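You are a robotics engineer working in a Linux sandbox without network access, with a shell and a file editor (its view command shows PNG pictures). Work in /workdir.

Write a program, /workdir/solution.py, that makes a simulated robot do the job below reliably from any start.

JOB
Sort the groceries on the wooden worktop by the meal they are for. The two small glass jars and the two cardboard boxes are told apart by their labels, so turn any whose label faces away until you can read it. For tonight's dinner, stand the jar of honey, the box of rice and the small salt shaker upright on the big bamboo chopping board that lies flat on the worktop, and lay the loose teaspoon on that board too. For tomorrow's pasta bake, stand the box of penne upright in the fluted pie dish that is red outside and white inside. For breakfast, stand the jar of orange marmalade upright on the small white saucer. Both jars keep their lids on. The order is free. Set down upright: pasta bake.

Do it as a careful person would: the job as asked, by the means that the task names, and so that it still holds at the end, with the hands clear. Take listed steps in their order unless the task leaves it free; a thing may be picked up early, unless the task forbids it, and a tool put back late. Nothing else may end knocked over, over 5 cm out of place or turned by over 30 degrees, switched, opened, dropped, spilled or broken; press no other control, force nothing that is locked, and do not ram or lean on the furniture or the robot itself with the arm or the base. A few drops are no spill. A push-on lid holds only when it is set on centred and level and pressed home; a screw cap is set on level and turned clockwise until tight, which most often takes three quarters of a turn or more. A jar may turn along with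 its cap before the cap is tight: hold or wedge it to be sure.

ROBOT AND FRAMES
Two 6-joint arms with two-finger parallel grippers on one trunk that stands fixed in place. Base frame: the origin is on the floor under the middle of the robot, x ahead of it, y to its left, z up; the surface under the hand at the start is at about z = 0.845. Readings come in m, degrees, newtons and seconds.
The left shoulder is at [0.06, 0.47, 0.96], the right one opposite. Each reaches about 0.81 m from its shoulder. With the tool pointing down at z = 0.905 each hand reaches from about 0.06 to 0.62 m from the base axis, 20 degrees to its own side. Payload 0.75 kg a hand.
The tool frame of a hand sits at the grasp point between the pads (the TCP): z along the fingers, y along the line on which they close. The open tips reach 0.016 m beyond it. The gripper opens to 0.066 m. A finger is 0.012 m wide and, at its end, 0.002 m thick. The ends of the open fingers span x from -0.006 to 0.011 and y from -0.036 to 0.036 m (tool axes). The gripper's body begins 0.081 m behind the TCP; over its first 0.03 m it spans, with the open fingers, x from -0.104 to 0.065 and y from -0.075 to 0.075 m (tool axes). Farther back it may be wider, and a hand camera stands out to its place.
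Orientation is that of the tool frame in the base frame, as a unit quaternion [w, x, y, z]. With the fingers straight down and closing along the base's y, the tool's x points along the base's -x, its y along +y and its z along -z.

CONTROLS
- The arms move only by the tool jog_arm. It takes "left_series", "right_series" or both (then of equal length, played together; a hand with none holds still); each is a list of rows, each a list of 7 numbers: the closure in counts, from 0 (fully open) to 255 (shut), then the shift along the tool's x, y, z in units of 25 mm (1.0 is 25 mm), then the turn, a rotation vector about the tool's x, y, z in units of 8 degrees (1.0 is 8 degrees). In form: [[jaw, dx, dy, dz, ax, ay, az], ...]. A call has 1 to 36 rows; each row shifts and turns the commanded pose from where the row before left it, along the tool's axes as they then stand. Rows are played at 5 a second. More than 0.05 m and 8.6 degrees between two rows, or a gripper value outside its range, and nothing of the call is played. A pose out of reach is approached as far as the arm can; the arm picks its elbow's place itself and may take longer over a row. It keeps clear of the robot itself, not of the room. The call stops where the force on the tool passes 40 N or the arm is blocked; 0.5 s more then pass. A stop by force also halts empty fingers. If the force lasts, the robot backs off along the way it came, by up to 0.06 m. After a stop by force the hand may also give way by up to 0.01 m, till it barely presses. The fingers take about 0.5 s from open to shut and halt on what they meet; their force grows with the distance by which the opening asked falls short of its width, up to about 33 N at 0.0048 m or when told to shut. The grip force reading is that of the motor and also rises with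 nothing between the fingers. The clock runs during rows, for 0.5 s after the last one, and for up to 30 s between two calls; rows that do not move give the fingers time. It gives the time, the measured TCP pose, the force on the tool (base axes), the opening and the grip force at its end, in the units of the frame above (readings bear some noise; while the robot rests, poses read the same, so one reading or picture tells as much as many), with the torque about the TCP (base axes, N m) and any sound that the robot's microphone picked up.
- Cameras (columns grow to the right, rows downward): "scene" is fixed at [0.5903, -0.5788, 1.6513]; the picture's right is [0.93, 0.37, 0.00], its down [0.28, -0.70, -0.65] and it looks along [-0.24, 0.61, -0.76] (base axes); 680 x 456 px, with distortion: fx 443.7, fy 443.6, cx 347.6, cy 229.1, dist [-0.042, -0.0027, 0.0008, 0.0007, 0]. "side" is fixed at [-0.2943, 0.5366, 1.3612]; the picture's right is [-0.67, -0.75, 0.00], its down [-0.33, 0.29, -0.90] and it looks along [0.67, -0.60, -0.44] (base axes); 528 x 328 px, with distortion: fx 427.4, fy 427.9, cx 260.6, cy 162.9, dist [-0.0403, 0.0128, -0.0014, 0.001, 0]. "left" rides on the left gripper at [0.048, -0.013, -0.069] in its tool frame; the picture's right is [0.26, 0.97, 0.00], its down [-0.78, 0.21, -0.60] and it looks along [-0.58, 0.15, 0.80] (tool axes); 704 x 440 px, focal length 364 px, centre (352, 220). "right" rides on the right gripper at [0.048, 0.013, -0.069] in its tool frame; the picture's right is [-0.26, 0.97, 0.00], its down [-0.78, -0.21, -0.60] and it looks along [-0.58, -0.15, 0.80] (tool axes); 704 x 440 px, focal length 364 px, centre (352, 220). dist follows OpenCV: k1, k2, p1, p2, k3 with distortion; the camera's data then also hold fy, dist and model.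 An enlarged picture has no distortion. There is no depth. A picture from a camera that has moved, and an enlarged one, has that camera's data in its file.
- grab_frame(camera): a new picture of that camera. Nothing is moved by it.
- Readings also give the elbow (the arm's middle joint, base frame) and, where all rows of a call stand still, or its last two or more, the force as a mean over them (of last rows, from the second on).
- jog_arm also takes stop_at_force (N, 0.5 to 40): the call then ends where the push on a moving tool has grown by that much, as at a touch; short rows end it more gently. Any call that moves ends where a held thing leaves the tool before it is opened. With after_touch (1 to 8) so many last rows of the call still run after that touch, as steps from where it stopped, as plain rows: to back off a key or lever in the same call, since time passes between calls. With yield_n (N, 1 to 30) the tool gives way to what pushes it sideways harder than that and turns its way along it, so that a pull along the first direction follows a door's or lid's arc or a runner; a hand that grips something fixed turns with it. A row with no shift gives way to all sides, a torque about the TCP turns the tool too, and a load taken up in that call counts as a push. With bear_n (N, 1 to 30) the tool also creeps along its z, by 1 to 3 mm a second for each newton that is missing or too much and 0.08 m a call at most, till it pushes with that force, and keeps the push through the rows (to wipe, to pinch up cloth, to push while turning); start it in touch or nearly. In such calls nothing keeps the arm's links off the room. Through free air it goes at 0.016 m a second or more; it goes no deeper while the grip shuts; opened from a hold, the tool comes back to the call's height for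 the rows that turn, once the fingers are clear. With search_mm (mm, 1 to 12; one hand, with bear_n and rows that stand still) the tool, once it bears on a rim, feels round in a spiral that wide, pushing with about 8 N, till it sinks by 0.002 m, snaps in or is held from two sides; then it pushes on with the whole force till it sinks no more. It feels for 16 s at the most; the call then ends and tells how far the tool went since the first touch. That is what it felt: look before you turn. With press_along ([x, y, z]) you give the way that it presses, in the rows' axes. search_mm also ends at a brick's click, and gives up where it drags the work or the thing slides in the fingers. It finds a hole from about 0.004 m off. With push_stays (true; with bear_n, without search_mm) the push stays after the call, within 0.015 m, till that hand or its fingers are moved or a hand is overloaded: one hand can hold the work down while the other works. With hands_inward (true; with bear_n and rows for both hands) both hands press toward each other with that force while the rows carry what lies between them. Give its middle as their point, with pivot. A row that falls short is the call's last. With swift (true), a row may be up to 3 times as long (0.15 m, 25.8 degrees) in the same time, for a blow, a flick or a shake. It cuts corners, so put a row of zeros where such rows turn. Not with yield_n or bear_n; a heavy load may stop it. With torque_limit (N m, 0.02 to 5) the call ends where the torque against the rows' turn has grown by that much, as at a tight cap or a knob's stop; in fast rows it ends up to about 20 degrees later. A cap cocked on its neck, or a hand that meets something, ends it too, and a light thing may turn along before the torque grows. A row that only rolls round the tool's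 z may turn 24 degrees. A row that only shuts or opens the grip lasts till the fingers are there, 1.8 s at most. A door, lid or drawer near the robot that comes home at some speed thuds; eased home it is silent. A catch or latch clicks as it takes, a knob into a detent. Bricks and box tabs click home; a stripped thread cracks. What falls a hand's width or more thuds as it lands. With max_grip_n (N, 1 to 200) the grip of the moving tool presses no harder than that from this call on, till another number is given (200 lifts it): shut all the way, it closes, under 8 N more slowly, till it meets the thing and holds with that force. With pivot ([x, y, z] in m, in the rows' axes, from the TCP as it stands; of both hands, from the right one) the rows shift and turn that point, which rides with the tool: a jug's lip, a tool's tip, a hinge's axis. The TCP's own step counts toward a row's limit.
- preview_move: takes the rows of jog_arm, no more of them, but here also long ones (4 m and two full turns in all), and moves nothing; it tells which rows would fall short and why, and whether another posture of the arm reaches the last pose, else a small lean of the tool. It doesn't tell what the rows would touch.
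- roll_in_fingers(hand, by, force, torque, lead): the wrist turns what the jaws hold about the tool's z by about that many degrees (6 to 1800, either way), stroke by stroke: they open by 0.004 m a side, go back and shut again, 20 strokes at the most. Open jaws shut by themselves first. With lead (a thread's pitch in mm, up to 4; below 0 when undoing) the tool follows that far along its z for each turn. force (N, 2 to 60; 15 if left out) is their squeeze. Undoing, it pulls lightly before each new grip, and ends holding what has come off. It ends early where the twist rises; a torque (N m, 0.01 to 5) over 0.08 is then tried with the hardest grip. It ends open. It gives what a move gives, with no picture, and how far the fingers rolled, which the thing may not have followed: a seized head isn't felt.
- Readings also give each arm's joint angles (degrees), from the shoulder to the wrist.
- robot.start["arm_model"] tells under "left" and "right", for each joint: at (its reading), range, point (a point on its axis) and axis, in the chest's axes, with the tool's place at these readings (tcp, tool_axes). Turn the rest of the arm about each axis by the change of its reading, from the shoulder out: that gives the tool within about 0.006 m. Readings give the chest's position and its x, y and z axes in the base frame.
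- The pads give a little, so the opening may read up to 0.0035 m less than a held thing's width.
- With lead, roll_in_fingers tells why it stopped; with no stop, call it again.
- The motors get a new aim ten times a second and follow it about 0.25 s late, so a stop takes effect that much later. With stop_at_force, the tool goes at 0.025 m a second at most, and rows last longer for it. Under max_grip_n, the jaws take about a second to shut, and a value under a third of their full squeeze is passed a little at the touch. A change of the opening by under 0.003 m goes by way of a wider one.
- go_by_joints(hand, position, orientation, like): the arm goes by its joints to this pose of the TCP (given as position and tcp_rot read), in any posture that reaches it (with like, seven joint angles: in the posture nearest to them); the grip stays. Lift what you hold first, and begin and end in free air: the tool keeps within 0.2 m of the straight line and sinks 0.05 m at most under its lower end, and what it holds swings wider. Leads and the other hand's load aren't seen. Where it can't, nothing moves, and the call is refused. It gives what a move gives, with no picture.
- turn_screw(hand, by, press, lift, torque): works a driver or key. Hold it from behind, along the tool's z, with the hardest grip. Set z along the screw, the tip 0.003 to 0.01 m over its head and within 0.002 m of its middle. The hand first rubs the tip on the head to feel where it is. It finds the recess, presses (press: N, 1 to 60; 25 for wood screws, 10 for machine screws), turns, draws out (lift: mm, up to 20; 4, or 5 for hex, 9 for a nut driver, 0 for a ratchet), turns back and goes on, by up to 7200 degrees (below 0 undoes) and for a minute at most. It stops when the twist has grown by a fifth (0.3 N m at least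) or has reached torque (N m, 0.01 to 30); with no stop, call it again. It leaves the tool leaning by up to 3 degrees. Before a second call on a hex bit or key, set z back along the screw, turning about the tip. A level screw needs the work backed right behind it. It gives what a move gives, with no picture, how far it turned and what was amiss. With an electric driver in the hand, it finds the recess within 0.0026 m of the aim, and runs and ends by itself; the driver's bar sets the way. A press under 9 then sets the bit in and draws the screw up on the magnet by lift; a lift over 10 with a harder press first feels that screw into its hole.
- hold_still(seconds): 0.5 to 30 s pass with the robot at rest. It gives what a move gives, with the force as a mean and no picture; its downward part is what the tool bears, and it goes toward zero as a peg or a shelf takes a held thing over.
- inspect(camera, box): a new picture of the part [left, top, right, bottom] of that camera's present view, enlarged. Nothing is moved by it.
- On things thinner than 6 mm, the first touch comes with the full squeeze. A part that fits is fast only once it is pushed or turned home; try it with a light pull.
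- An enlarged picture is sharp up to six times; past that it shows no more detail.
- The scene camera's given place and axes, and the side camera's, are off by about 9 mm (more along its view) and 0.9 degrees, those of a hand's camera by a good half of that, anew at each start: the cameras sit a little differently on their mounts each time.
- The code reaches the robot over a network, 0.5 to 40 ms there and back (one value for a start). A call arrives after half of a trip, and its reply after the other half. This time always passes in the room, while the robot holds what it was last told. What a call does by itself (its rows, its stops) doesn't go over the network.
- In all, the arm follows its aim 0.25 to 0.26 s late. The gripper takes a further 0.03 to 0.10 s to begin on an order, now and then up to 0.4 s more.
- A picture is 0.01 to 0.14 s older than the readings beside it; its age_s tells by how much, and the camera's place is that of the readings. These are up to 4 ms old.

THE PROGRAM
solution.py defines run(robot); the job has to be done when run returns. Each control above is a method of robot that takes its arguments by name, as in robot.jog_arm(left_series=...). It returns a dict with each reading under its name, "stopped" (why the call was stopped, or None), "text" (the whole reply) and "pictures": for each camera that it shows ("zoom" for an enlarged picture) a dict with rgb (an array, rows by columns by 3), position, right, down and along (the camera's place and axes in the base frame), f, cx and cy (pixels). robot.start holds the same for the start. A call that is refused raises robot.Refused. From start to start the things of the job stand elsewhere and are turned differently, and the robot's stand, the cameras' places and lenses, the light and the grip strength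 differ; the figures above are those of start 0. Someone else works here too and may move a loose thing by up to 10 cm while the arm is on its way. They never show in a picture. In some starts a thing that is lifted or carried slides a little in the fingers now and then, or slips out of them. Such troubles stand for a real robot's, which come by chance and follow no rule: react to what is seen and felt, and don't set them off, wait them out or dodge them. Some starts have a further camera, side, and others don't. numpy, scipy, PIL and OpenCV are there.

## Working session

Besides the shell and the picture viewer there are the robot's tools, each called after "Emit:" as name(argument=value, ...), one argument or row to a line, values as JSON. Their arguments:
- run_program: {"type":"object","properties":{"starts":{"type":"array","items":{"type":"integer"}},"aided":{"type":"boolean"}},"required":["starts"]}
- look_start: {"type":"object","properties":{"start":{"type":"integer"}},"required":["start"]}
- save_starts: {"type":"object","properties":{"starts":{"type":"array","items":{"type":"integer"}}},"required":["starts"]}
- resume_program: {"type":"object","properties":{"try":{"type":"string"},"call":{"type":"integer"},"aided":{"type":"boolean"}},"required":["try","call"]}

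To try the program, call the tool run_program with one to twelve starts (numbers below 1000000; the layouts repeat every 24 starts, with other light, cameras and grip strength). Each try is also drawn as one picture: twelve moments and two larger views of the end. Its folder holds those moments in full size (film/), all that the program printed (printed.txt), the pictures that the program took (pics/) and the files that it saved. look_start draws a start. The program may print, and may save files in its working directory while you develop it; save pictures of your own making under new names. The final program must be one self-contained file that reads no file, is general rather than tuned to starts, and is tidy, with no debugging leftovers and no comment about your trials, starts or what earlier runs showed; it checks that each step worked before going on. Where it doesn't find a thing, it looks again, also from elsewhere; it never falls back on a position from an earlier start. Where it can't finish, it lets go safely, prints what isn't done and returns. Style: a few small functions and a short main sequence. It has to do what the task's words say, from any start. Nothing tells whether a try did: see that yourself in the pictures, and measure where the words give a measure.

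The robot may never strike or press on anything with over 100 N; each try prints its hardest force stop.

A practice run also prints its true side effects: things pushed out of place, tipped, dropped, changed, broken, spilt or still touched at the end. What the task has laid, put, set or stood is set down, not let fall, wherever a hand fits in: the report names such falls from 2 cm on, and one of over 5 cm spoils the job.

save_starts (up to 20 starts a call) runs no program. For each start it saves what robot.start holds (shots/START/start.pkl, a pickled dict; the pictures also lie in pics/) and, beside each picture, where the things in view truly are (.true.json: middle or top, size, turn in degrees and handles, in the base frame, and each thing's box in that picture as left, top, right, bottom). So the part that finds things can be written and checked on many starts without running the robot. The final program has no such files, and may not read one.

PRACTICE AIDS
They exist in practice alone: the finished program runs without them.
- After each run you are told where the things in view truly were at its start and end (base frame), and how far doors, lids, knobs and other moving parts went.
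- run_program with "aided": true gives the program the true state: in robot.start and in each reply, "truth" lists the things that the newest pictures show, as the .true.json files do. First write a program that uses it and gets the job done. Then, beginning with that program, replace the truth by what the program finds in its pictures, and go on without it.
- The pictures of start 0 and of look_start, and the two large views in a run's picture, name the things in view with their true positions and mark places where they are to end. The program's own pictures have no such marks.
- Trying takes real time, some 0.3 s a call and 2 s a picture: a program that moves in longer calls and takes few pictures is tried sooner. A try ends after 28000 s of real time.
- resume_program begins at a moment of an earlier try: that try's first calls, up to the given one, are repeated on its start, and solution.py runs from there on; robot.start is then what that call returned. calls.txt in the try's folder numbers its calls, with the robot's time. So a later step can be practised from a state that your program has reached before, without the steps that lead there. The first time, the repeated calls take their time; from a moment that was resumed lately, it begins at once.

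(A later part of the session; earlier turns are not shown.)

```bash
cd /workdir && ls && wc -l src/*.py && cat src/a_core.py
```

```text
bak
dev
mk.sh
pics
runs
shots
solution.py
src
start0
trace.txt
view
  416 src/a_core.py
  272 src/b_things.py
  258 src/c_plan.py
  271 src/d_job.py
 1217 total
"""Sort the groceries on the worktop by the meal they are for.

The hand cameras are calibrated on the fingers and on the grain of the worktop. Things are
found in views from above, measured again from close by, carried low and set down by touch.
"""
import itertools
from collections import Counter
from dataclasses import dataclass, replace

import cv2
import numpy as np
from scipy import ndimage
from scipy.optimize import least_squares
from scipy.spatial.transform import Rotation

TABLE = 0.845
BOARD_HEIGHT = 0.018
UP = np.array([0.0, 0.0, 1.0])


class Setback(Exception):
    """A step did not work out; the job goes on after a fresh look."""


# ---------------------------------------------------------------- kinematics

SIDE = {"left": -1, "right": 1}
UPPER_ARM, FOREARM, HAND, ELBOW_SET = 0.30585, 0.3, 0.1997, 11.23
JOINT_MIN = np.array([-120, -70, 28, -150, 8, -171])
JOINT_MAX = np.array([120, 66, 160, 150, 122, 171])


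def spin(axis, degrees):
    """Rotation matrices about the x (0), y (1) or z (2) axis."""
    angle = np.radians(degrees)
    rot = np.zeros(np.shape(angle) + (3, 3))
    i, k = (axis + 1) % 3, (axis + 2) % 3
    rot[..., axis, axis] = 1
    rot[..., i, i] = rot[..., k, k] = np.cos(angle)
    rot[..., k, i], rot[..., i, k] = np.sin(angle), -np.sin(angle)
    return rot


def tool_axes(heading, lean):
    """Fingers closing level and leaning from straight down toward heading, camera on top."""
    return spin(2, np.add(heading, 180)) @ spin(1, np.add(lean, 180))


def wrap(degrees, period=360):
    return (degrees + period / 2) % period - period / 2


def bearing(vector):
    return np.degrees(np.arctan2(vector[..., 1], vector[..., 0]))


def shoulder(hand):
    return np.array([0.06, -0.47 * SIDE[hand], 0.96])


def forward(hand, joints):
    """TCP position and tool axes for six joint angles."""
    waist, lift, elbow, roll, bend, twist = np.moveaxis(joints, -1, 0)
    base = spin(2, SIDE[hand] * waist)
    upper, fore = base @ spin(1, lift + ELBOW_SET), base @ spin(1, lift + elbow)
    rot = fore @ spin(2, SIDE[hand] * roll) @ spin(1, bend) @ spin(2, SIDE[hand] * twist)
    return shoulder(hand) + (UPPER_ARM * upper + FOREARM * fore + HAND * rot)[..., 2], rot


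def inverse(hand, pos, rot):
    """Joint angles for TCP poses, NaN where the arm is too short."""
    wrist = pos - HAND * rot[..., 2] - shoulder(hand)
    span = np.linalg.norm(wrist, axis=-1)
    with np.errstate(invalid="ignore"):
        slope, near, far = np.degrees(np.arccos([
            wrist[..., 2] / span,
            (span**2 + UPPER_ARM**2 - FOREARM**2) / (2 * span * UPPER_ARM),
            (span**2 + FOREARM**2 - UPPER_ARM**2) / (2 * span * FOREARM)]))
    rest = spin(1, -slope - far) @ spin(2, -bearing(wrist)) @ rot
    return np.stack([
        SIDE[hand] * bearing(wrist), slope - near - ELBOW_SET, near + far + ELBOW_SET,
        SIDE[hand] * bearing(rest[..., 2]), np.degrees(np.arccos(rest[..., 2, 2].clip(-1, 1))),
        SIDE[hand] * bearing(rest[..., 2, :] * [-1, 1, 1])], -1)


def reachable(joints):
    return ((joints > JOINT_MIN) & (joints < JOINT_MAX)).all(-1)


def straight(start, end, step, turn_step):
    """Poses along the straight line between two poses, both ends included."""
    turn = Rotation.from_matrix(end[1] @ start[1].T).as_rotvec(degrees=True)
    count = max(np.linalg.norm(end[0] - start[0]) / step, np.linalg.norm(turn) / turn_step)
    share = np.linspace(0, 1, int(count) + 2)[:, None]
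    return (start[0] + share * (end[0] - start[0]),
            Rotation.from_rotvec(share * turn, degrees=True).as_matrix() @ start[1])


def way_up(hand, joints):
    """Joint angles that lift the hand over everything: straight up, else by the shoulder."""
    path = [joints]
    while (pose := forward(hand, path[-1]))[0][2] < TABLE + 0.32 and len(path) < 40:
        step = inverse(hand, pose[0] + 0.025 * UP, pose[1])
        smooth = reachable(step) and step[2] > 50 and abs(step - path[-1]).max() < 10
        path.append(step if smooth else path[-1] - [0, 2.5, 0, 0, 0, 0])


# ---------------------------------------------------------------- pictures

OPENING = 0.0662
# Outline of an open finger as its camera sees it (tool axes): back, tip and inner edge.
FINGER_EDGES = np.array([[[16.06, 48.84, -20], [9.85, 36.26, 10]],
                         [[8, 32.56, 13.83], [1, 32.56, 13.83]],
                         [[-1.94, 32.93, 10], [-16.13, 36.79, -30]]]) / 1000
FINGER_SHAPE = np.array([[22.3, 61.4, -50], [9.6, 34.6, 13.9], [9.6, 32.5, 13.9],
                         [-0.6, 32.5, 13.9], [-30.3, 40.7, -70], [-10, 80, -70]]) / 1000
JOINT_OFFSET = np.array([0.7, 0.7, 0.7, 3.0, 3.0, 3.0])
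JOINT_PLAY = np.array([0.12, 0.12, 0.15, 0.4, 0.4, 0.4])


def ramp(value, zero, one):
    return np.clip((value - zero) / (one - zero), 0, 1)


def colour_classes(rgb):
    """How much each pixel looks like each kind of surface, from 0 to 255."""
    smooth = cv2.GaussianBlur(rgb.astype(np.float32) / 255, (0, 0), 0.7)
    hue, sat, val = cv2.split(cv2.cvtColor(smooth, cv2.COLOR_RGB2HSV))
    yellow = (smooth[..., 1] - smooth[..., 2]) / (smooth[..., 0] + 0.01)
    gold = np.maximum(ramp(yellow, 0.42, 0.52), ramp(hue, 35, 41) * ramp(sat, 0.3, 0.45))
    gold *= ramp(hue, 62, 54) * ramp(val, 0.25, 0.4)
    grey = ramp(sat, 0.46, 0.26) * ramp(val, 0.1, 0.2)
    ink = ramp(sat, 0.2, 0.35) * ramp(val, 0.1, 0.16)
    green = ink * ramp(hue, 60, 75) * ramp(hue, 140, 125)
    teal = ink * ramp(hue, 135, 150) * ramp(hue, 215, 200)
    white = ramp(sat, 0.42, 0.26) * ramp(val, 0.3, 0.5)
    wood = ramp(abs(hue - 30), 10, 6) * ramp(abs(sat - 0.6), 0.26, 0.18) * ramp(val, 0.25, 0.35)
    orange = ramp(abs(hue - 26), 12, 8) * ramp(sat, 0.4, 0.65) * ramp(val, 0.2, 0.3)
    classes = {"gold": gold, "grey": grey, "white": white, "green": green, "teal": teal,
               "card": np.minimum(white + green + teal, 1), "dark": ramp(val, 0.6, 0.35),
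               "wood": wood, "bright": val, "orange": orange}
    return {name: np.uint8(255 * share) for name, share in classes.items()}


def features(grey, mask, strip=200, overlap=20):
    """Places and descriptors of the strongest features, sought strip by strip to save memory."""
    found = [np.zeros((0, 132), np.float32)]
    for first in range(0, grey.shape[1] - 2 * overlap, strip):
        part = np.s_[:, first:first + strip + 2 * overlap]
        points, codes = cv2.SIFT_create(0, 3, 0.01, 20).detectAndCompute(grey[part], mask[part])
        found += [np.r_[p.response, first + p.pt[0] - 0.25, p.pt[1] - 0.25, 1, codes[i]]
                  for i, p in enumerate(points) if 0 <= p.pt[0] - overlap < strip]
    found = np.vstack(found, dtype=np.float32)
    return np.hsplit(found[np.argsort(-found[:, 0])[:1200], 1:], [3])


class View:
    """A hand camera's picture, placed by the joint readings plus their estimated errors."""

    def __init__(self, arm, picture, joints):
        self.arm, self.rgb, self.joints, self.width = arm, picture["rgb"], joints, arm.width
        self.focal, self.centre = picture["f"], np.array([picture["cx"], picture["cy"]]) - 0.5
        self.place(arm.errors)
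        self.classes = colour_classes(self.rgb)
        self.clear = self.beside_fingers()
        self.read_grain()

    def place(self, errors):
        self.errors = errors
        self.tcp, self.tool = forward(self.arm.name, self.joints + errors)
        self.pos, self.rot = self.tcp + self.tool @ self.arm.eye[0], self.tool @ self.arm.eye[1]

    def project(self, points):
        local = (points - self.pos) @ self.rot
        return self.centre + self.focal * local[..., :2] / np.maximum(local[..., 2:], 1e-3)

    def shade(self, colour, pixels):
        return sample(self.classes[colour], pixels) * (3 if colour == "bright" else 1) / 255

    def beside_fingers(self):
        mask = np.ones(self.rgb.shape[:2], np.uint8)
        for side in (1, -1):
            finger = (FINGER_SHAPE - [0, (OPENING - self.width) / 2, 0]) * [1, side, 1]
            cv2.fillPoly(mask, [self.project(self.tcp + finger @ self.tool.T).astype(np.int32)], 0)
        return cv2.erode(mask, np.ones((9, 9)), borderValue=0)

    def read_grain(self):
        """Lay the picture flat to find features of the wood; the board's grain runs crosswise."""
        cells = np.c_[[0, 0.001, 0], [0.001, 0, 0], [0.15, -0.65, TABLE] - self.pos]
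        warp = np.c_[self.focal * np.eye(3, 2), [*self.centre, 1]] @ self.rot.T @ cells
        grey = cv2.cvtColor(self.rgb, cv2.COLOR_RGB2GRAY)
        grey = cv2.GaussianBlur(grey, (0, 0), 0.0003 * self.focal / (self.pos[2] - TABLE))
        wood = np.uint8(cv2.blur(self.classes["wood"] * self.clear, (9, 9)) > 204)
        grey, wood = (cv2.warpPerspective(a, np.linalg.inv(warp), (1300, 800)) for a in (grey, wood))
        ahead, aside = np.abs(np.gradient(cv2.GaussianBlur(np.float32(grey), (0, 0), 1)))
        bamboo = np.uint8(cv2.GaussianBlur(np.sign(aside - ahead) * wood, (0, 0), 10) > 0)
        self.classes["bamboo"] = self.classes["wood"] * cv2.warpPerspective(
            bamboo, warp, self.clear.shape[::-1])
        spots, self.descriptors = features(grey, wood)
        self.rays = spots @ cells.T @ self.rot
        self.levels = TABLE + BOARD_HEIGHT * bamboo[tuple(spots[:, 1::-1].T.astype(int))]

    def grain_places(self):
        """Where the features lie, and how far away: x, y and range."""
        rays = self.rays @ self.rot.T
        rays *= (self.levels[:, None] - self.pos[2]) / rays[:, 2:]
        return np.c_[self.pos[:2] + rays[:, :2], np.linalg.norm(rays, axis=1)]


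def grid(step, z, xs, ys):
    return np.stack(np.meshgrid(np.arange(*xs, step), np.arange(*ys, step), z, indexing="ij"),
                    -1)[:, :, 0]


def sample(image, pixels):
    return cv2.remap(np.float32(image), np.float32(pixels).clip(-9, 9999), None, cv2.INTER_LINEAR)


def likeness(before, now, mask):
    """How well two pictures agree in and around a mask, but for where a black arm has come in."""
    one, other = (cv2.GaussianBlur(np.float32(rgb) + 10, (0, 0), 1) for rgb in (before, now))
    hidden = (other.max(-1) < 90) & (other.max(-1) < 0.6 * ndimage.minimum_filter(one.max(-1), 7))
    rows, columns = np.nonzero(ndimage.maximum_filter(mask, 5) > ndimage.maximum_filter(hidden, 19))
    one, other = (np.log(a / cv2.GaussianBlur(a, (0, 0), 2)) for a in (one, other))
    one, other = one[rows, columns].ravel(), np.pad(other, [(4, 4), (4, 4), (0, 0)])
    shifted = (other[rows + down, columns + right].ravel() for down, right in np.ndindex(9, 9))
    return max((one @ a + 0.3) / (np.linalg.norm(one) * np.linalg.norm(a) + 0.3) for a in shifted)


def eye_from_fingers(pictures, eye):
    """The camera's true place on the hand, from the outline of the open fingers."""
    red = np.percentile([p["rgb"][..., 0] for p in pictures], 75, axis=0)
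    labels, _ = ndimage.label(red > 110)
    room = labels == np.bincount(labels[labels > 0]).argmax()
    distance = np.where(room, ndimage.distance_transform_edt(room) - 0.5,
                        0.5 - ndimage.distance_transform_edt(~room))
    points = np.linspace(FINGER_EDGES[:, 0], FINGER_EDGES[:, 1], 30).reshape(-1, 3)
    points = np.vstack([points, points * [1, -1, 1]])
    focal, centre = pictures[0]["f"], [pictures[0]["cy"] - 0.5, pictures[0]["cx"] - 0.5]

    def moved(change):
        return eye[0] + change[:3], Rotation.from_rotvec(change[3:]).as_matrix() @ eye[1]

    def misfit(change, stiffness):
        pos, rot = moved(change)
        local = (points - pos) @ rot
        pixels = centre + focal * local[:, 1::-1] / local[:, 2:]
        off = ndimage.map_coordinates(distance, pixels.T, order=1, mode="nearest")
        return np.r_[off, change[3:] * stiffness]

    rough = least_squares(misfit, np.zeros(6), x_scale=0.01, args=(1e4,))
    return moved(least_squares(misfit, rough.x, x_scale=0.01, loss="soft_l1", args=(100,)).x)


def match_grain(one, other, gate):
    """Indices of the grain features that two views share."""
    if min(len(one.rays), len(other.rays)) >= 12:
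        found = cv2.BFMatcher().knnMatch(one.descriptors, other.descriptors, 2)
        pairs = np.array([(a.queryIdx, a.trainIdx) for a, b in found
                          if a.distance < 0.85 * b.distance], int).reshape(-1, 2)
        here, there = one.grain_places()[pairs[:, 0], :2], other.grain_places()[pairs[:, 1], :2]
        near = np.linalg.norm(here - there, axis=1) < gate
        if near.sum() >= 12:
            _, agree = cv2.findHomography(1000 * here[near], 1000 * there[near], cv2.RANSAC, 1.5)
            if agree is not None and agree.sum() >= 12:
                return pairs[near][agree.ravel() > 0].T
    return np.zeros((2, 0), int)


def grain_slopes(view):
    """How a view's features move on the worktop for each degree of joint error."""
    errors, places, slopes = view.errors, view.grain_places(), []
    for nudge in 0.01 * np.eye(6):
        view.place(errors + nudge)
        slopes.append((view.grain_places() - places) / 0.01)
    view.place(errors)
    return np.stack(slopes, -1)


def register(views, anchors, spread, gate):
    """Adjust the views' joint errors till their wood grain agrees, also with the anchors'."""
    every = views + anchors
    links = [(i, k, *match_grain(every[i], every[k], gate))
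             for i in range(len(views)) for k in range(i + 1, len(every))]
    prior, first, size = np.linalg.inv(spread), np.ravel([v.errors for v in views]), len(spread)
    change = np.zeros(size)
    for tolerance in np.geomspace(gate / 2, 0.0005, 12):
        places, slopes = [v.grain_places() for v in every], [grain_slopes(v) for v in views]
        slopes += [np.zeros((len(v.rays), 3, 6)) for v in anchors]
        normal, pull = np.zeros((6 * len(every),) * 2), np.zeros(6 * len(every))
        for i, k, mine, theirs in links:
            ranges = places[i][mine, 2:] + places[k][theirs, 2:]
            gap = (places[i][mine, :2] - places[k][theirs, :2]) / ranges
            slope = np.concatenate([slopes[i][mine], slopes[k][theirs] * [[-1], [-1], [1]]], -1)
            slope = (slope[:, :2] - gap[..., None] * slope[:, 2:]) / ranges[..., None]
            weight = 2e6 / (1 + (gap**2).sum(1) / tolerance**2) / (1 + len(mine) / 20)
            index = np.r_[6 * i:6 * i + 6, 6 * k:6 * k + 6]
            normal[np.ix_(index, index)] += np.einsum("n,nij,nik->jk", weight, slope, slope)
            pull[index] -= np.einsum("n,nij,ni->j", weight, slope, gap)
        change += np.linalg.solve(normal[:size, :size] + prior, pull[:size] - prior @ change)
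        for view, errors in zip(views, (first + change).reshape(-1, 6)):
            view.place(errors)
    return sum(len(link[2]) for link in links)


# ---------------------------------------------------------------- arms

SAG = np.array([0, 2.3, 1.0, 1.2, 1.2, 0])       # degrees for each m of lever
LOAD_SAG = np.array([0, 2.1, 2.4, 8, 8, 0])      # the same for each kg held
FRICTION = np.array([0.2, 0.5, 0.33, 0.22, 0.22, 0.25])  # degrees by which a joint trails its aim
SHUT = 255


class Arm:
    """One arm, moved in true poses: joint errors, sag and friction are allowed for."""

    def __init__(self, robot, name):
        self.robot, self.name = robot, name
        self.errors, self.drift, self.lead = np.zeros((3, 6))
        self.jaw, self.load = 0, 0.0
        self.read(robot.start)
        self.aim = pos, rot = forward(name, self.joints)
        camera = robot.start["pictures"][name]
        axes = Rotation.from_matrix(np.transpose([camera[k] for k in ("right", "down", "along")]))
        self.eye = rot.T @ (camera["position"] - pos), rot.T @ axes.as_matrix()

    def read(self, reply):
        rot = Rotation.from_quat(np.roll(reply[f"{self.name}_tcp_rot"], -1)).as_matrix()
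        coarse = np.delete(reply[f"{self.name}_joint angles"], 2)
        fine = inverse(self.name, np.array(reply[f"{self.name}_position"]), rot)
        self.joints = fine if abs(fine - coarse).max() < 1 else coarse
        self.width = reply[f"{self.name}_gripper_width"]
        self.force = np.array(reply.get(f"{self.name}_mean force", reply[f"{self.name}_ft_force"]))

    def pose(self):
        return forward(self.name, self.joints + self.errors)

    def sag(self, joints):
        nudged = forward(self.name, joints[..., None, :] + np.eye(7, 6))[0][..., 2]
        return (SAG + self.load * LOAD_SAG) * np.degrees(nudged[..., 6:] - nudged[..., :6])

    def swing(self, goal):
        """Go to a posture by the joints, or in an arch if that is refused; only for free air."""
        joints = np.clip(goal - self.errors - self.sag(goal), JOINT_MIN - 1, JOINT_MAX + 1)
        aim = forward(self.name, joints)
        self.drift, self.lead = np.zeros((2, 6))
        try:
            self.finish(self.robot.go_by_joints(
                hand=self.name, position=aim[0].tolist(), like=np.insert(joints, 2, 0).tolist(),
                orientation=np.roll(Rotation.from_matrix(aim[1]).as_quat(), 1).tolist()), aim)
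        except self.robot.Refused:
            path = np.linspace(self.joints + self.errors, goal, 36)
            path[:, 1] -= 15 * np.sin(np.linspace(0, np.pi, 36))
            self.follow(path, relax=False, learn=0)

    def finish(self, reply, aim):
        self.read(reply)
        halted = reply["stopped"] or "out of reach" in reply["text"]
        self.aim = forward(self.name, self.joints) if halted else aim
        return not halted

    def play(self, joints):
        """Aim at these joint angles in turn, five a second. False if that was cut short."""
        aims = [self.aim]
        for aim in zip(*forward(self.name, joints)):
            aims += list(zip(*straight(aims[-1], aim, 0.045, 8)))[1:]
        rows = [[self.jaw, *((pos - old_pos) @ old_rot / 0.025).tolist(),
                 *(Rotation.from_matrix(old_rot.T @ rot).as_rotvec(degrees=True) / 8).tolist()]
                for (old_pos, old_rot), (pos, rot) in zip(aims, aims[1:])]
        for first in range(0, len(rows), 36):
            reply = self.robot.jog_arm(**{f"{self.name}_series": rows[first:first + 36]})
            if not self.finish(reply, aims[:first + 37][-1]):
                return False
        return True

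    def follow(self, path, relax=True, learn=0.6):
        """Track joint angles, leading each joint by its friction; relax ends with them at ease."""
        joints = path - self.errors
        if np.isnan(joints).any() or abs(np.diff(joints, axis=0)).max() > 90:
            return False
        sag = self.sag(joints)
        easy = joints - sag - self.drift
        lead, aims = self.lead, []
        for move, rest, weight in zip(np.diff(joints, axis=0), easy[1:], abs(sag[1:])):
            lead = np.clip(lead + move / 0.1, -1, 1)
            aims.append(rest + lead * (FRICTION + 0.45 * weight))
        self.lead = np.zeros(6) if relax else lead
        done = self.play(np.array(aims + [aims[-1], easy[-1]] * relax))
        if done:
            self.drift = np.clip(self.drift + learn * (self.joints - joints[-1]), -1.5, 1.5)
        return done

    def move(self, pos, rot, step=0.02):
        return self.follow(inverse(self.name, *straight(self.pose(), (pos, rot), step, 5)))

    def grip(self, opening):
        jaw = round(SHUT * (1 - opening / OPENING))
        if jaw != self.jaw:
            self.jaw = jaw
            self.read(self.robot.jog_arm(**{f"{self.name}_series": [[jaw, 0, 0, 0, 0, 0, 0]] * 3}))

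    def picture(self):
        self.read(self.robot.hold_still(seconds=0.5))
        return self.robot.grab_frame(camera=self.name)["pictures"][self.name]


# Poses of the left hand as x, y, z, heading and lean; those of the right are mirrored.
LOW_LOOKOUTS = [(0.17, 0.06, 1.14, 165, 0), (0.43, 0.35, 1.15, 78, 0), (0.17, 0.3, 1.14, 160, 0)]
LOOKOUTS = [(0.29, 0.13, 1.33, -25, 55), (0.35, 0.31, 1.35, 10, 45), (0.39, 0.24, 1.35, -15, 50),
            (0.44, 0.36, 1.33, -40, 50), (0.38, 0.38, 1.33, -65, 55), (0.29, 0.43, 1.35, -57, 69)]
REST = LOOKOUTS[-1]


def posture(hand, x, y, z, heading, lean):
    return inverse(hand, np.array([x, -SIDE[hand] * y, z]), tool_axes(-SIDE[hand] * heading, lean))
```

```bash
cd /workdir && cat src/b_things.py
```

```text
# ---------------------------------------------------------------- things

def rings(*profile):
    """Points of a round body from (radius, height) pairs."""
    round_ = spin(2, np.arange(0, 360, 6))[..., 0]
    return np.vstack([radius * round_ + height * UP for radius, height in profile])


def slab(length, width, *heights):
    return np.array(list(itertools.product((-length / 2, length / 2), (-width / 2, width / 2),
                                           heights)))


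@dataclass(eq=False)
class Thing:
    name: str
    form: str
    size: tuple
    parts: list             # convex parts as (colour class, points)
    ink: str = None         # colour class of the lower part of its label
    floor: float = 0.0      # height at which things stand on it
    pos: np.ndarray = None  # middle of its foot
    yaw: float = 0.0        # way of its length; for a jar, the way its label faces
    match: float = 0.0

    @property
    def round(self):
        return self.size[0] == self.size[1]

    def placed(self, points):
        return self.pos + points @ spin(2, self.yaw).T

    def hull(self):
        length, width, height = self.size
        if self.round:
            return rings((width / 2, 0), (width / 2, height))
        return slab(length, width, 0, height)

    def beyond_rim(self, points):
        """Level distance from its footprint, negative inside."""
        local = abs((points - self.pos) @ spin(2, self.yaw))[..., :2]
        if self.round:
            return np.linalg.norm(local, axis=-1) - self.size[0] / 2
        over = local - np.array(self.size[:2]) / 2
        return np.linalg.norm(over.clip(0), axis=-1) + over.max(-1).clip(max=0)

    def distance(self, points):
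        beside = self.beyond_rim(points)
        top = np.interp(beside, (-0.035, -0.015), (self.floor or self.size[2], self.size[2]))
        above = points[..., 2] - self.pos[2] - top
        return np.hypot(beside.clip(0), above.clip(0)) + np.maximum(beside, above).clip(max=0)


def carton(name, length, width, height, mouth, ink):
    parts = [("dark", slab(*mouth, height + 0.001)),
             ("card", slab(length - 0.003, width - 0.003, 0.002, height - 0.02))]
    return Thing(name, "box", (length, width, height), parts, ink)


def jar(name, width, height, lid, ink):
    parts = [("gold", rings((lid / 2, height - 0.014), (lid / 2, height - 0.0015)))]
    return Thing(name, "jar", (width, width, height), parts, ink)


SPOON_BOWL = rings((1, 0.01)) * [0.0225, 0.0145, 1] + [0.0475, 0, 0]
SPOON_HANDLE = np.array([[-0.07, -0.005, 0.003], [-0.07, 0.005, 0.003],
                         [0.025, -0.0025, 0.012], [0.025, 0.0025, 0.012]])
# Tall things come first, as they hide the others.
KINDS = [
    carton("penne", 0.122, 0.056, 0.19, (0.105, 0.04), "green"),
    carton("rice", 0.115, 0.048, 0.17, (0.103, 0.034), "teal"),
    jar("marmalade", 0.072, 0.106, 0.061, "orange"),
    jar("honey", 0.07, 0.099, 0.0598, "white"),
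    Thing("pie dish", "base", (0.253, 0.253, 0.045), [("white", rings((0.126, 0.045)))], floor=0.008),
    Thing("saucer", "base", (0.149, 0.149, 0.02), [("white", rings((0.075, 0.02)))], floor=0.008),
    Thing("salt", "shaker", (0.042, 0.042, 0.088),
          [("grey", rings((0.0155, 0.077), (0.013, 0.084), (0.004, 0.088))),
           ("grey", rings((0.0195, 0.008), (0.0165, 0.05)))]),
    Thing("board", "base", (0.36, 0.238, BOARD_HEIGHT),
          [("bamboo", slab(0.35, 0.238, BOARD_HEIGHT)), ("bright", slab(0.36, 0.238, BOARD_HEIGHT))],
          floor=BOARD_HEIGHT),
    Thing("teaspoon", "spoon", (0.14, 0.029, 0.014), [("grey", SPOON_BOWL), ("grey", SPOON_HANDLE)]),
]


def floor_height(points, things):
    """Height of what a thing would stand on at these places."""
    height = np.full(points.shape[:-1], TABLE)
    for base in things:
        if base.floor:
            height = np.where(base.beyond_rim(points) < 0, TABLE + base.floor, height)
    return height


def silhouette(thing, view):
    mask = np.zeros_like(view.clear)
    pixels = view.project(thing.placed(thing.hull())).clip(-9999, 9999).astype(np.int32)
    return cv2.fillConvexPoly(mask, cv2.convexHull(pixels), 1)


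def outline(thing, points, view):
    """Points along a part's outline in a view, with their outward directions in the picture."""
    corners = thing.placed(points)
    corners = corners[cv2.convexHull(view.project(corners).astype(np.float32),
                                     returnPoints=False).ravel()]
    corners = np.vstack([corners, corners[:1]])
    run_up = np.r_[0, np.linalg.norm(np.diff(corners, axis=0), axis=1).cumsum()]
    at = (np.arange(80) + 0.5) / 80 * run_up[-1]
    along = np.diff(view.project(corners), axis=0)[np.searchsorted(run_up, at) - 1]
    outward = along[:, ::-1] * [1, -1] / np.linalg.norm(along, axis=1, keepdims=True)
    return np.transpose([np.interp(at, run_up, c) for c in corners.T]), outward


def edge_evidence(thing, view, clear, reach):
    """For outline points: the edge strength at 41 offsets, and the offset for a change of pose."""
    for colour, points in thing.parts:
        spots, outward = outline(thing, points, view)
        pixels = view.project(spots)
        stride = np.maximum(reach / 12 * view.focal / np.linalg.norm(spots - view.pos, axis=1), 0.5)
        line = pixels[:, None] + np.arange(-25, 26)[:, None] * (stride[:, None] * outward)[:, None]
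        in_sight = sample(clear, line)
        seen = in_sight[:, 18:33].min(1) > 0.9
        strength = ndimage.correlate1d(view.shade(colour, line), [0.2] * 5 + [0] + [-0.2] * 5)
        strength *= ndimage.minimum_filter1d(in_sight, 11)
        motions = [*np.eye(3), np.radians(np.cross(UP, spots - thing.pos))]
        shifts = [((view.project(spots + 1e-4 * m) - pixels) * outward).sum(1) / 1e-4 / stride
                  for m in motions]
        yield strength[seen, 5:-5].clip(0), np.transpose(shifts)[seen]


def fit(thing, views, masks=None, reach=0.01, free_height=False):
    """Shift and turn a thing till its outline lies on the edges in the views."""
    masks = masks or [view.clear for view in views]
    for span in (reach, reach / 2, reach / 5, reach / 15):
        found = [e for v, m in zip(views, masks) for e in edge_evidence(thing, v, m, span)]
        strength, shifts = (np.vstack(column) for column in zip(*found))
        if len(strength) < 15:
            return replace(thing, match=0.0)
        steps = np.linspace(-span, span, 9)
        turns = [0] if thing.round else np.degrees(steps / (thing.size[0] / 2))
        changes = np.array(list(itertools.product(steps, steps, steps if free_height else [0], turns)))
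        offsets = changes @ shifts.T + 20
        rows = np.broadcast_to(np.arange(len(strength)), offsets.shape)
        scores = sample(strength, np.stack([offsets, rows], -1)).mean(1)
        best = changes[scores.argmax()]
        thing = replace(thing, pos=thing.pos + best[:3], yaw=thing.yaw + best[3], match=scores.max())
    return thing


CELL = 0.0025


def stencils(kind, yaw):
    """For each part, a filter that weighs its footprint against a band around it."""
    half = int(np.hypot(*kind.size[:2]) / 2 / CELL) + 7
    for colour, points in kind.parts:
        cells = (points @ spin(2, yaw).T)[:, 1::-1] / CELL + half
        inside = cv2.fillConvexPoly(np.zeros((2 * half + 1,) * 2, np.float32),
                                    cv2.convexHull(cells.round().astype(np.int32)), 1)
        band = cv2.dilate(inside, cv2.getStructuringElement(cv2.MORPH_ELLIPSE, (11, 11))) - inside
        contrast = 0.5 if colour in ("card", "bright") else 1
        yield inside / inside.sum() - contrast * band / band.sum()


def candidates(kind, views, masks, bases):
    """The few places where the views agree best with a kind of thing."""
    cells = grid(CELL, TABLE, (0.13, 0.95), (-0.58, 0.62))
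    cells[..., 2] = floor_height(cells, bases)
    layers = []
    for colour, points in kind.parts:
        votes, voters = 0, 0.3
        for view, mask in zip(views, masks):
            pixels = view.project(cells + points[:, 2].mean() * UP)
            in_sight = sample(mask, pixels)
            votes, voters = votes + in_sight * view.shade(colour, pixels), voters + in_sight
        layers.append(votes / voters)
    yaws = [0] if kind.round else range(0, 360 if kind.form == "spoon" else 180, 6)
    best, best_yaw = np.zeros((2, *cells.shape[:2]))
    for yaw in yaws:
        score = np.min([cv2.filter2D(layer, -1, stencil)
                        for layer, stencil in zip(layers, stencils(kind, yaw))], 0)
        best, best_yaw = np.maximum(score, best), np.where(score > best, yaw, best_yaw)
    peaks = np.argwhere((best > 0) & (best == ndimage.maximum_filter(best, 21)))
    for i, k in peaks[np.argsort(-best[tuple(peaks.T)])[:4]]:
        yield replace(kind, pos=cells[i, k], yaw=best_yaw[i, k], match=best[i, k])


def masked(views, things):
    """For each view, the part that neither the fingers nor these things hide."""
    return [view.clear * np.prod([1 - cv2.dilate(silhouette(thing, view), np.ones((5, 5)))
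                                  for thing in things if thing.name != "board"], 0, np.uint8)
            for view in views]


def search(kind, views, masks, bases, taken):
    """The best match for a kind of thing at a place not yet taken, or None."""
    options = [(0.06, None)]
    for rough in candidates(kind, views, masks, bases):
        if all(other.beyond_rim(rough.pos) > 0 for other in taken if other.form == kind.form):
            thing = fit(rough, views, masks, free_height=kind.form == "jar")
            height_agrees = ramp(abs(thing.pos[2] - rough.pos[2]), 0.016, 0.002)
            options.append((rough.match * thing.match * height_agrees, thing))
    thing = max(options, key=lambda option: option[0])[1]
    if thing and thing.form == "jar":
        thing.yaw = label_direction(thing, views, masks)
    return thing


def track(views, expected):
    """Those of the expected things that the views confirm, by name."""
    found = {}
    for name in (kind.name for kind in KINDS if kind.name in expected):
        thing = fit(expected[name], views, masked(views, found.values()))
        if thing.match > (0.22 if thing.form == "box" else 0.3):
            found[name] = thing
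    return found


def find(views, expected):
    """All things of the job that the views show, by name."""
    kept, found = track(views, expected), {}
    for kind in KINDS:
        bases = [] if kind.floor else (kept | found).values()
        thing = kept.get(kind.name) or search(kind, views, masked(views, found.values()), bases,
                                              kept.values())
        if thing:
            found[kind.name] = thing
    for thing in found.values():
        if not thing.floor:
            thing.pos[2] = floor_height(thing.pos, found.values())
    return found


def paint(spots, normals, colour, views, masks):
    """How well points of a surface are seen, and that weight times their colour class."""
    seen = painted = 0
    for view, mask in zip(views, masks):
        pixels, sight = view.project(spots), view.pos - spots
        distance = np.linalg.norm(sight, axis=-1)
        weight = sample(mask, pixels) * ramp((normals * sight).sum(-1) / distance, 0.2, 0.6)
        seen += weight
        painted += weight * view.shade(colour, pixels)
    return seen, painted


def label_direction(jar_, views, masks):
    angles = np.arange(0, 360, 5)
    normals = spin(2, angles)[:, None, :, 0]
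    spots = jar_.pos + normals * jar_.size[0] / 2 + np.linspace(0.04, 0.054, 5)[:, None] * UP
    seen, white = (a.sum(1) for a in paint(spots, normals, "white", views, masks))
    label = np.interp(abs(wrap(angles - angles[:, None])), (0, 90, 110, 180), (1.3, 1, -1, -1.3))
    return angles[(label @ ((white - 0.35 * seen) / (seen + 1))).argmax()]


def read_label(thing, views, masks):
    """The name that a box's or jar's label shows, or None if it cannot be read."""
    if thing.form == "jar":
        normals = spin(2, np.arange(-40, 41, 5))[:, None, :, 0]
        spots = normals * thing.size[0] / 2
    else:
        normals = np.repeat([[[0, 1, 0]], [[0, -1, 0]]], 11, 0)
        spots = normals * thing.size[1] / 2
        spots[:, 0, 0] = np.tile(np.linspace(-0.05, 0.05, 11), 2)
    spots = thing.placed(spots + np.linspace(0.014, 0.03, 5)[:, None] * UP)
    shares = {}
    for kind in (kind for kind in KINDS if kind.form == thing.form):
        seen, inked = paint(spots, normals @ spin(2, thing.yaw).T, kind.ink, views, masks)
        shares[kind.name] = inked.sum() / (seen.sum() + 10)
    less, more = sorted(shares, key=shares.get)
    return more if shares[more] > shares[less] + 0.15 else None
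```

```bash
cd /workdir && cat src/c_plan.py
```

```text
# ---------------------------------------------------------------- planning

PAD = np.array([0.004, 0, 0.008])  # middle of the pads, in tool axes
HEADINGS = np.arange(-180, 180, 15.0)
RISE = np.r_[UP, 0]


@dataclass
class Grip:
    height: float  # of the pads over the thing's foot
    hover: float   # from how much higher the hand comes down
    lift: float    # room under the carried thing, which may slide down in the fingers
    leans: tuple
    width: tuple   # least and greatest opening with the thing in hand
    mass: float
    opening: float = OPENING
    shifts: tuple = (0,)  # of the pads along the thing


GRIPS = {
    "penne": Grip(0.152, 0.06, 0.028, (40, 50, 58, 66), (0.042, 0.062), 0.45),
    "rice": Grip(0.135, 0.06, 0.028, (20, 30, 40, 50, 58), (0.035, 0.054), 0.5),
    "marmalade": Grip(0.098, 0.025, 0.018, (0, 15, 30, 40), (0.054, 0.064), 0.4),
    "honey": Grip(0.091, 0.025, 0.018, (0, 15, 30, 40, 50), (0.053, 0.063), 0.4),
    "salt": Grip(0.06, 0.045, 0.028, (0, 15, 30, 40, 50), (0.024, 0.045), 0.1),
    "teaspoon": Grip(0.009, 0.035, 0.018, (-30, -15, 0, 15, 30), (0.0005, 0.015), 0.02,
                     0.026, (0, 0.015, -0.03)),
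}


def hand_points(opening):
    """Points on the fingers, the rails, both camera mounts and the wrist, in tool axes."""
    def block(*ranges):
        return list(itertools.product(*(np.linspace(*r) for r in ranges)))

    fingers = [(0.004 + x * (0.007 + 0.3 * back), y * (opening / 2 + 0.003 + 0.42 * back),
                0.016 - back) for back, x, y in block((0, 0.09, 5), (-1, 1, 2), (-1, 1, 2))]
    return np.array(fingers + block((-0.02, 0.02, 2), (-0.075, 0.075, 5), (-0.115, -0.081, 2))
                    + block((0.065, 0.065, 1), (-0.03, 0.03, 2), (-0.11, -0.075, 2))
                    + block((-0.114, -0.065, 2), (-0.026, 0.026, 2), (-0.15, -0.09, 2))
                    + block((-0.04, 0.04, 2), (-0.035, 0.035, 2), (-0.23, -0.15, 2)))


def clearance(hand, joints, obstacles, opening=OPENING):
    """Least distance from the hand and the forearm to the obstacles, for each posture."""
    pos, rot = forward(hand, joints)
    elbow = shoulder(hand) + UPPER_ARM * (spin(2, SIDE[hand] * joints[..., 0])
                                          @ spin(1, joints[..., 1] + ELBOW_SET))[..., 2]
    forearm = np.linspace(pos - HAND * rot[..., 2], elbow, 6, axis=-2)
    points = pos[..., None, :] + hand_points(opening) @ np.swapaxes(rot, -1, -2)
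    gaps = [points[..., 20:, 2].min(-1) - TABLE - 0.02]
    for thing in obstacles:
        gaps += [thing.distance(points).min(-1), thing.distance(forearm).min(-1) - 0.04]
    return np.where(reachable(joints), np.min(gaps, 0), -1)


def crowding(gap):
    """Cost of passing something at this distance."""
    return np.where(gap < 0.004, np.inf, 10 * ramp(gap, 0.035, 0) ** 2)


@dataclass
class Hold:
    """A way of holding a thing. Its stations are x, y, z of the thing's foot and a heading."""
    hand: str
    thing: Thing
    heading: float
    lean: float
    shift: float

    @property
    def grip(self):
        return GRIPS[self.thing.name]

    @property
    def start(self):
        return np.r_[self.thing.pos, self.heading]

    def turned(self, stations):
        return spin(2, self.thing.yaw + stations[..., 3] - self.heading)

    def put(self, station):
        """The thing as it stands at a station."""
        return replace(self.thing, pos=station[:3].copy(),
                       yaw=self.thing.yaw + station[3] - self.heading)

    def pose(self, stations, rise=0.0):
        rot = tool_axes(stations[..., 3], self.lean)
        pads = stations[..., :3] + self.turned(stations) @ [self.shift, 0, self.grip.height]
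        return pads + rise * UP - rot @ PAD, rot

    def joints(self, stations, rise=0.0):
        return inverse(self.hand, *self.pose(stations, rise))

    def foot(self, stations):
        """Points around the thing's foot."""
        length, width, _ = self.thing.size
        rim = (rings((width / 2, 0))[::5] if self.thing.round else
               np.vstack([slab(part * length, width, 0) for part in (1, 0.6, 0.2)]))
        return stations[..., None, :3] + rim @ np.swapaxes(self.turned(stations), -1, -2)

    def room(self, stations, obstacles):
        """Least distance from the thing to the obstacles."""
        foot = self.foot(stations)
        return np.min([other.distance(foot).min(-1) for other in obstacles], 0, initial=1)

    def cost(self, stations, obstacles):
        """Cost for the hand of taking or leaving the thing at each station."""
        joints, hover = self.joints(stations), self.joints(stations, self.grip.hover + 0.01)
        gap = clearance(self.hand, np.array([joints, hover]), obstacles, self.grip.opening).min(0)
        gap[abs(hover - joints).max(-1) > 40] = -1
        wrist_ahead = -tool_axes(stations[..., 3], self.lean)[..., 0, 2]
        return np.fmin(
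            crowding(gap) + 20 * ramp(wrist_ahead, 0.1, 0.6) + 6 * ramp(hover[..., 2], 60, 28) ** 2
            + ramp(joints[..., 4], 30, 8) + ramp(abs(joints[..., 5]), 155, 171), np.inf)


def around(place, things):
    """These things, but for a base under that place."""
    return [thing for thing in things if not (thing.floor and thing.beyond_rim(place) < 0)]


def sidestep(hold, obstacles):
    """The nearest station just off the ground from which a thing rises clear of its neighbours."""
    shifts = rings((0, 0.004), (0.012, 0.004), (0.024, 0.004))[::5]
    stations = spread_out(hold.thing.pos + shifts, [hold.heading])
    room = hold.room(stations - 0.03 * RISE, around(hold.thing.pos, obstacles))
    return stations[np.minimum(room, 0.01).argmax()]


def spread_out(places, headings=HEADINGS):
    return np.c_[np.repeat(places, len(headings), 0), np.tile(headings, len(places))]


def legs(corners, step=0.022):
    """Stations along the straight lines from corner to corner."""
    return np.vstack([corners[0]] + [
        np.linspace(a, b, 2 + int(max(np.linalg.norm((b - a)[:3]) / step, abs(b - a)[3] / 7)))[1:]
        for a, b in zip(corners, corners[1:])])


def route(hold, goal, obstacles):
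    """Cost and corners of the lowest clear way to the goal: aside, up, across and down."""
    start, lift = sidestep(hold, obstacles), hold.grip.lift
    across = spin(2, bearing(goal - start))[:, 1]
    best = np.inf, None
    for extra, detour, unwind in itertools.product((0, 0.012, 0.037, 0.07, 0.11, 0.19),
                                                   (0, -0.05, 0.05, -0.1, 0.1, -0.16, 0.16),
                                                   (0, -360, 360)):
        end = goal + [0, 0, 0, unwind]
        cost = 60 * extra + 5 * abs(detour) + abs(end[3] - start[3]) / 200
        if cost > best[0] or abs(end[3] - start[3]) > 300:
            continue
        corners = np.array([start, start, (start + end) / 2 + np.r_[detour * across, 0], end, end])
        corners[1:4, 2] = max(hold.thing.pos[2], end[2]) + lift + extra
        stations = legs(corners + np.outer([lift, 0, 0, 0, lift], RISE))
        joints = hold.joints(np.vstack([hold.start, stations]))
        if reachable(joints).all() and abs(np.diff(joints, axis=0)).max() < 25:
            cost += crowding(min(clearance(hold.hand, joints[1:], obstacles, hold.grip.width[1]).min(),
                                 hold.room(stations - (lift - 0.018) * RISE, obstacles).min()) + 0.004)
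            best = min(best, (cost, corners), key=lambda option: option[0])
    return best


def plan(thing, goals, things):
    """Cost, hold and station of the best move of a thing to one of the goals."""
    grip, others = GRIPS[thing.name], [other for other in things.values() if other is not thing]
    headings = HEADINGS if thing.round else wrap(thing.yaw + np.array([0, 180, -6, 6, 174, 186]))
    skew = 0 if thing.round else abs(wrap(headings - thing.yaw, 180))
    options = []
    for hand, lean, shift in itertools.product(SIDE, grip.leans, grip.shifts):
        takes = skew / 2 + abs(lean) / 40 + 200 * abs(shift) + Hold(
            hand, thing, headings, lean, shift).cost(spread_out([thing.pos], headings),
                                                     around(thing.pos, others))
        for i in np.argsort(takes)[:min(12, np.sum(takes < 100))]:
            hold = Hold(hand, thing, headings[i], lean, shift)
            options += [(takes[i] + cost, hold, goal) for cost, goal in endings(hold, goals, things)]
    best = np.inf, None, None
    for cost, hold, goal in sorted(options, key=lambda option: option[0])[:100]:
        if cost + 1.3 < best[0]:
            cost += route(hold, goal, others)[0]
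            best = min(best, (cost, hold, goal), key=lambda option: option[0])
    return best


def endings(hold, goals, things):
    """The three most promising goals for a hold, each after its cost."""
    stations, costs = goals(hold, things)
    if not len(stations):
        return []
    beside = around(stations[0, :3], [other for other in things.values() if other is not hold.thing])
    costs += hold.cost(stations, beside) + crowding(hold.room(stations, beside) + 0.004)
    twist = abs(hold.joints(stations)[:, 5] - hold.joints(hold.start)[5])
    ranks = np.argsort(costs + 10 * ramp(twist, 90, 300) ** 2 + twist / 300)
    return [(costs[k], stations[k]) for k in ranks[:3] if costs[k] < 100]


PLACES = {"penne": "pie dish", "rice": "board", "marmalade": "saucer", "honey": "board",
          "teaspoon": "board", "salt": "board"}
# Where each thing would best be on the board: ahead of its middle, to the left, and how urgently.
BOARD_SPOTS = {"rice": (0.06, 0, 100), "honey": (-0.045, 0.058, 100),
               "teaspoon": (-0.122, -0.045, 20), "salt": (-0.085, -0.065, 10)}
BOARD_HOLES = np.array([[-0.147, 0.088, 0], [0.147, -0.088, 0]])  # whichever way round it lies


def into_middle(hold, things):
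    """Goal stations in the middle of a round base, and their costs."""
    base = things[PLACES[hold.thing.name]]
    return spread_out([base.pos + base.floor * UP]), 0


def onto_board(hold, things):
    """Goals that are well on the board and clear of its hole."""
    board, (*spot, urgency) = things["board"], BOARD_SPOTS[hold.thing.name]
    lengthwise, liked = replace(board, yaw=wrap(board.yaw, 180)), np.r_[spot, board.floor]
    shifts = grid(0.02, 0, (-0.16, 0.101), (-0.14, 0.141)).reshape(-1, 3)
    stations = spread_out(lengthwise.placed(liked + shifts))
    foot = hold.foot(stations)
    margin = -board.beyond_rim(foot).max(-1)
    hole = np.linalg.norm((foot[:, :, None] - board.placed(BOARD_HOLES))[..., :2], axis=-1)
    keep = (margin > 0.014) & (hole.min((1, 2)) > 0.03) & reachable(hold.joints(stations))
    astray = np.linalg.norm(stations[:, :3] - lengthwise.placed(liked), axis=1)
    return stations[keep], (urgency * astray + 2 * ramp(margin, 0.025, 0.014))[keep]


def halfway(hold, things):
    """Goals on the bare worktop, from where the thing can be taken in another way."""
    places = grid(0.03, TABLE, (0.28, 0.44), (-0.21, 0.22)).reshape(-1, 3)
    bare = np.min([thing.beyond_rim(places) for thing in things.values()], 0) > 0.03
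    stations = spread_out(places[bare])
    liked = 0.34, things[PLACES[hold.thing.name]].pos[1] / 2
    return stations, 30 * np.linalg.norm(stations[:, :2] - liked, axis=1)


def toward_robot(thing):
    return bearing([-0.2, 0, 0] - thing.pos)


def label_forward(hold, things):
    """Goals that leave a jar where it is, with its label toward the robot."""
    askew = np.arange(-30, 31, 15)
    headings = wrap(hold.heading + toward_robot(hold.thing) - hold.thing.yaw + askew)
    place = sidestep(hold, [other for other in things.values() if other is not hold.thing])
    return spread_out([[*place[:2], hold.thing.pos[2]]], headings), abs(askew) / 30


def next_move(things, names, unread):
    """The easiest move, with a liking for the earlier names; a move halfway is the last resort."""
    moves = [(name, label_forward if name in unread else
              onto_board if PLACES[name] == "board" else into_middle) for name in names]
    best = np.inf, None, None
    for rank, (name, goals) in enumerate(moves + [(name, halfway) for name in names]):
        if 12 * rank < best[0] and not (best[1] and goals is halfway):
            cost, hold, goal = plan(things[name], goals, things)
            best = min(best, (cost + 12 * rank, hold, goal), key=lambda option: option[0])
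    return best[1:]
```

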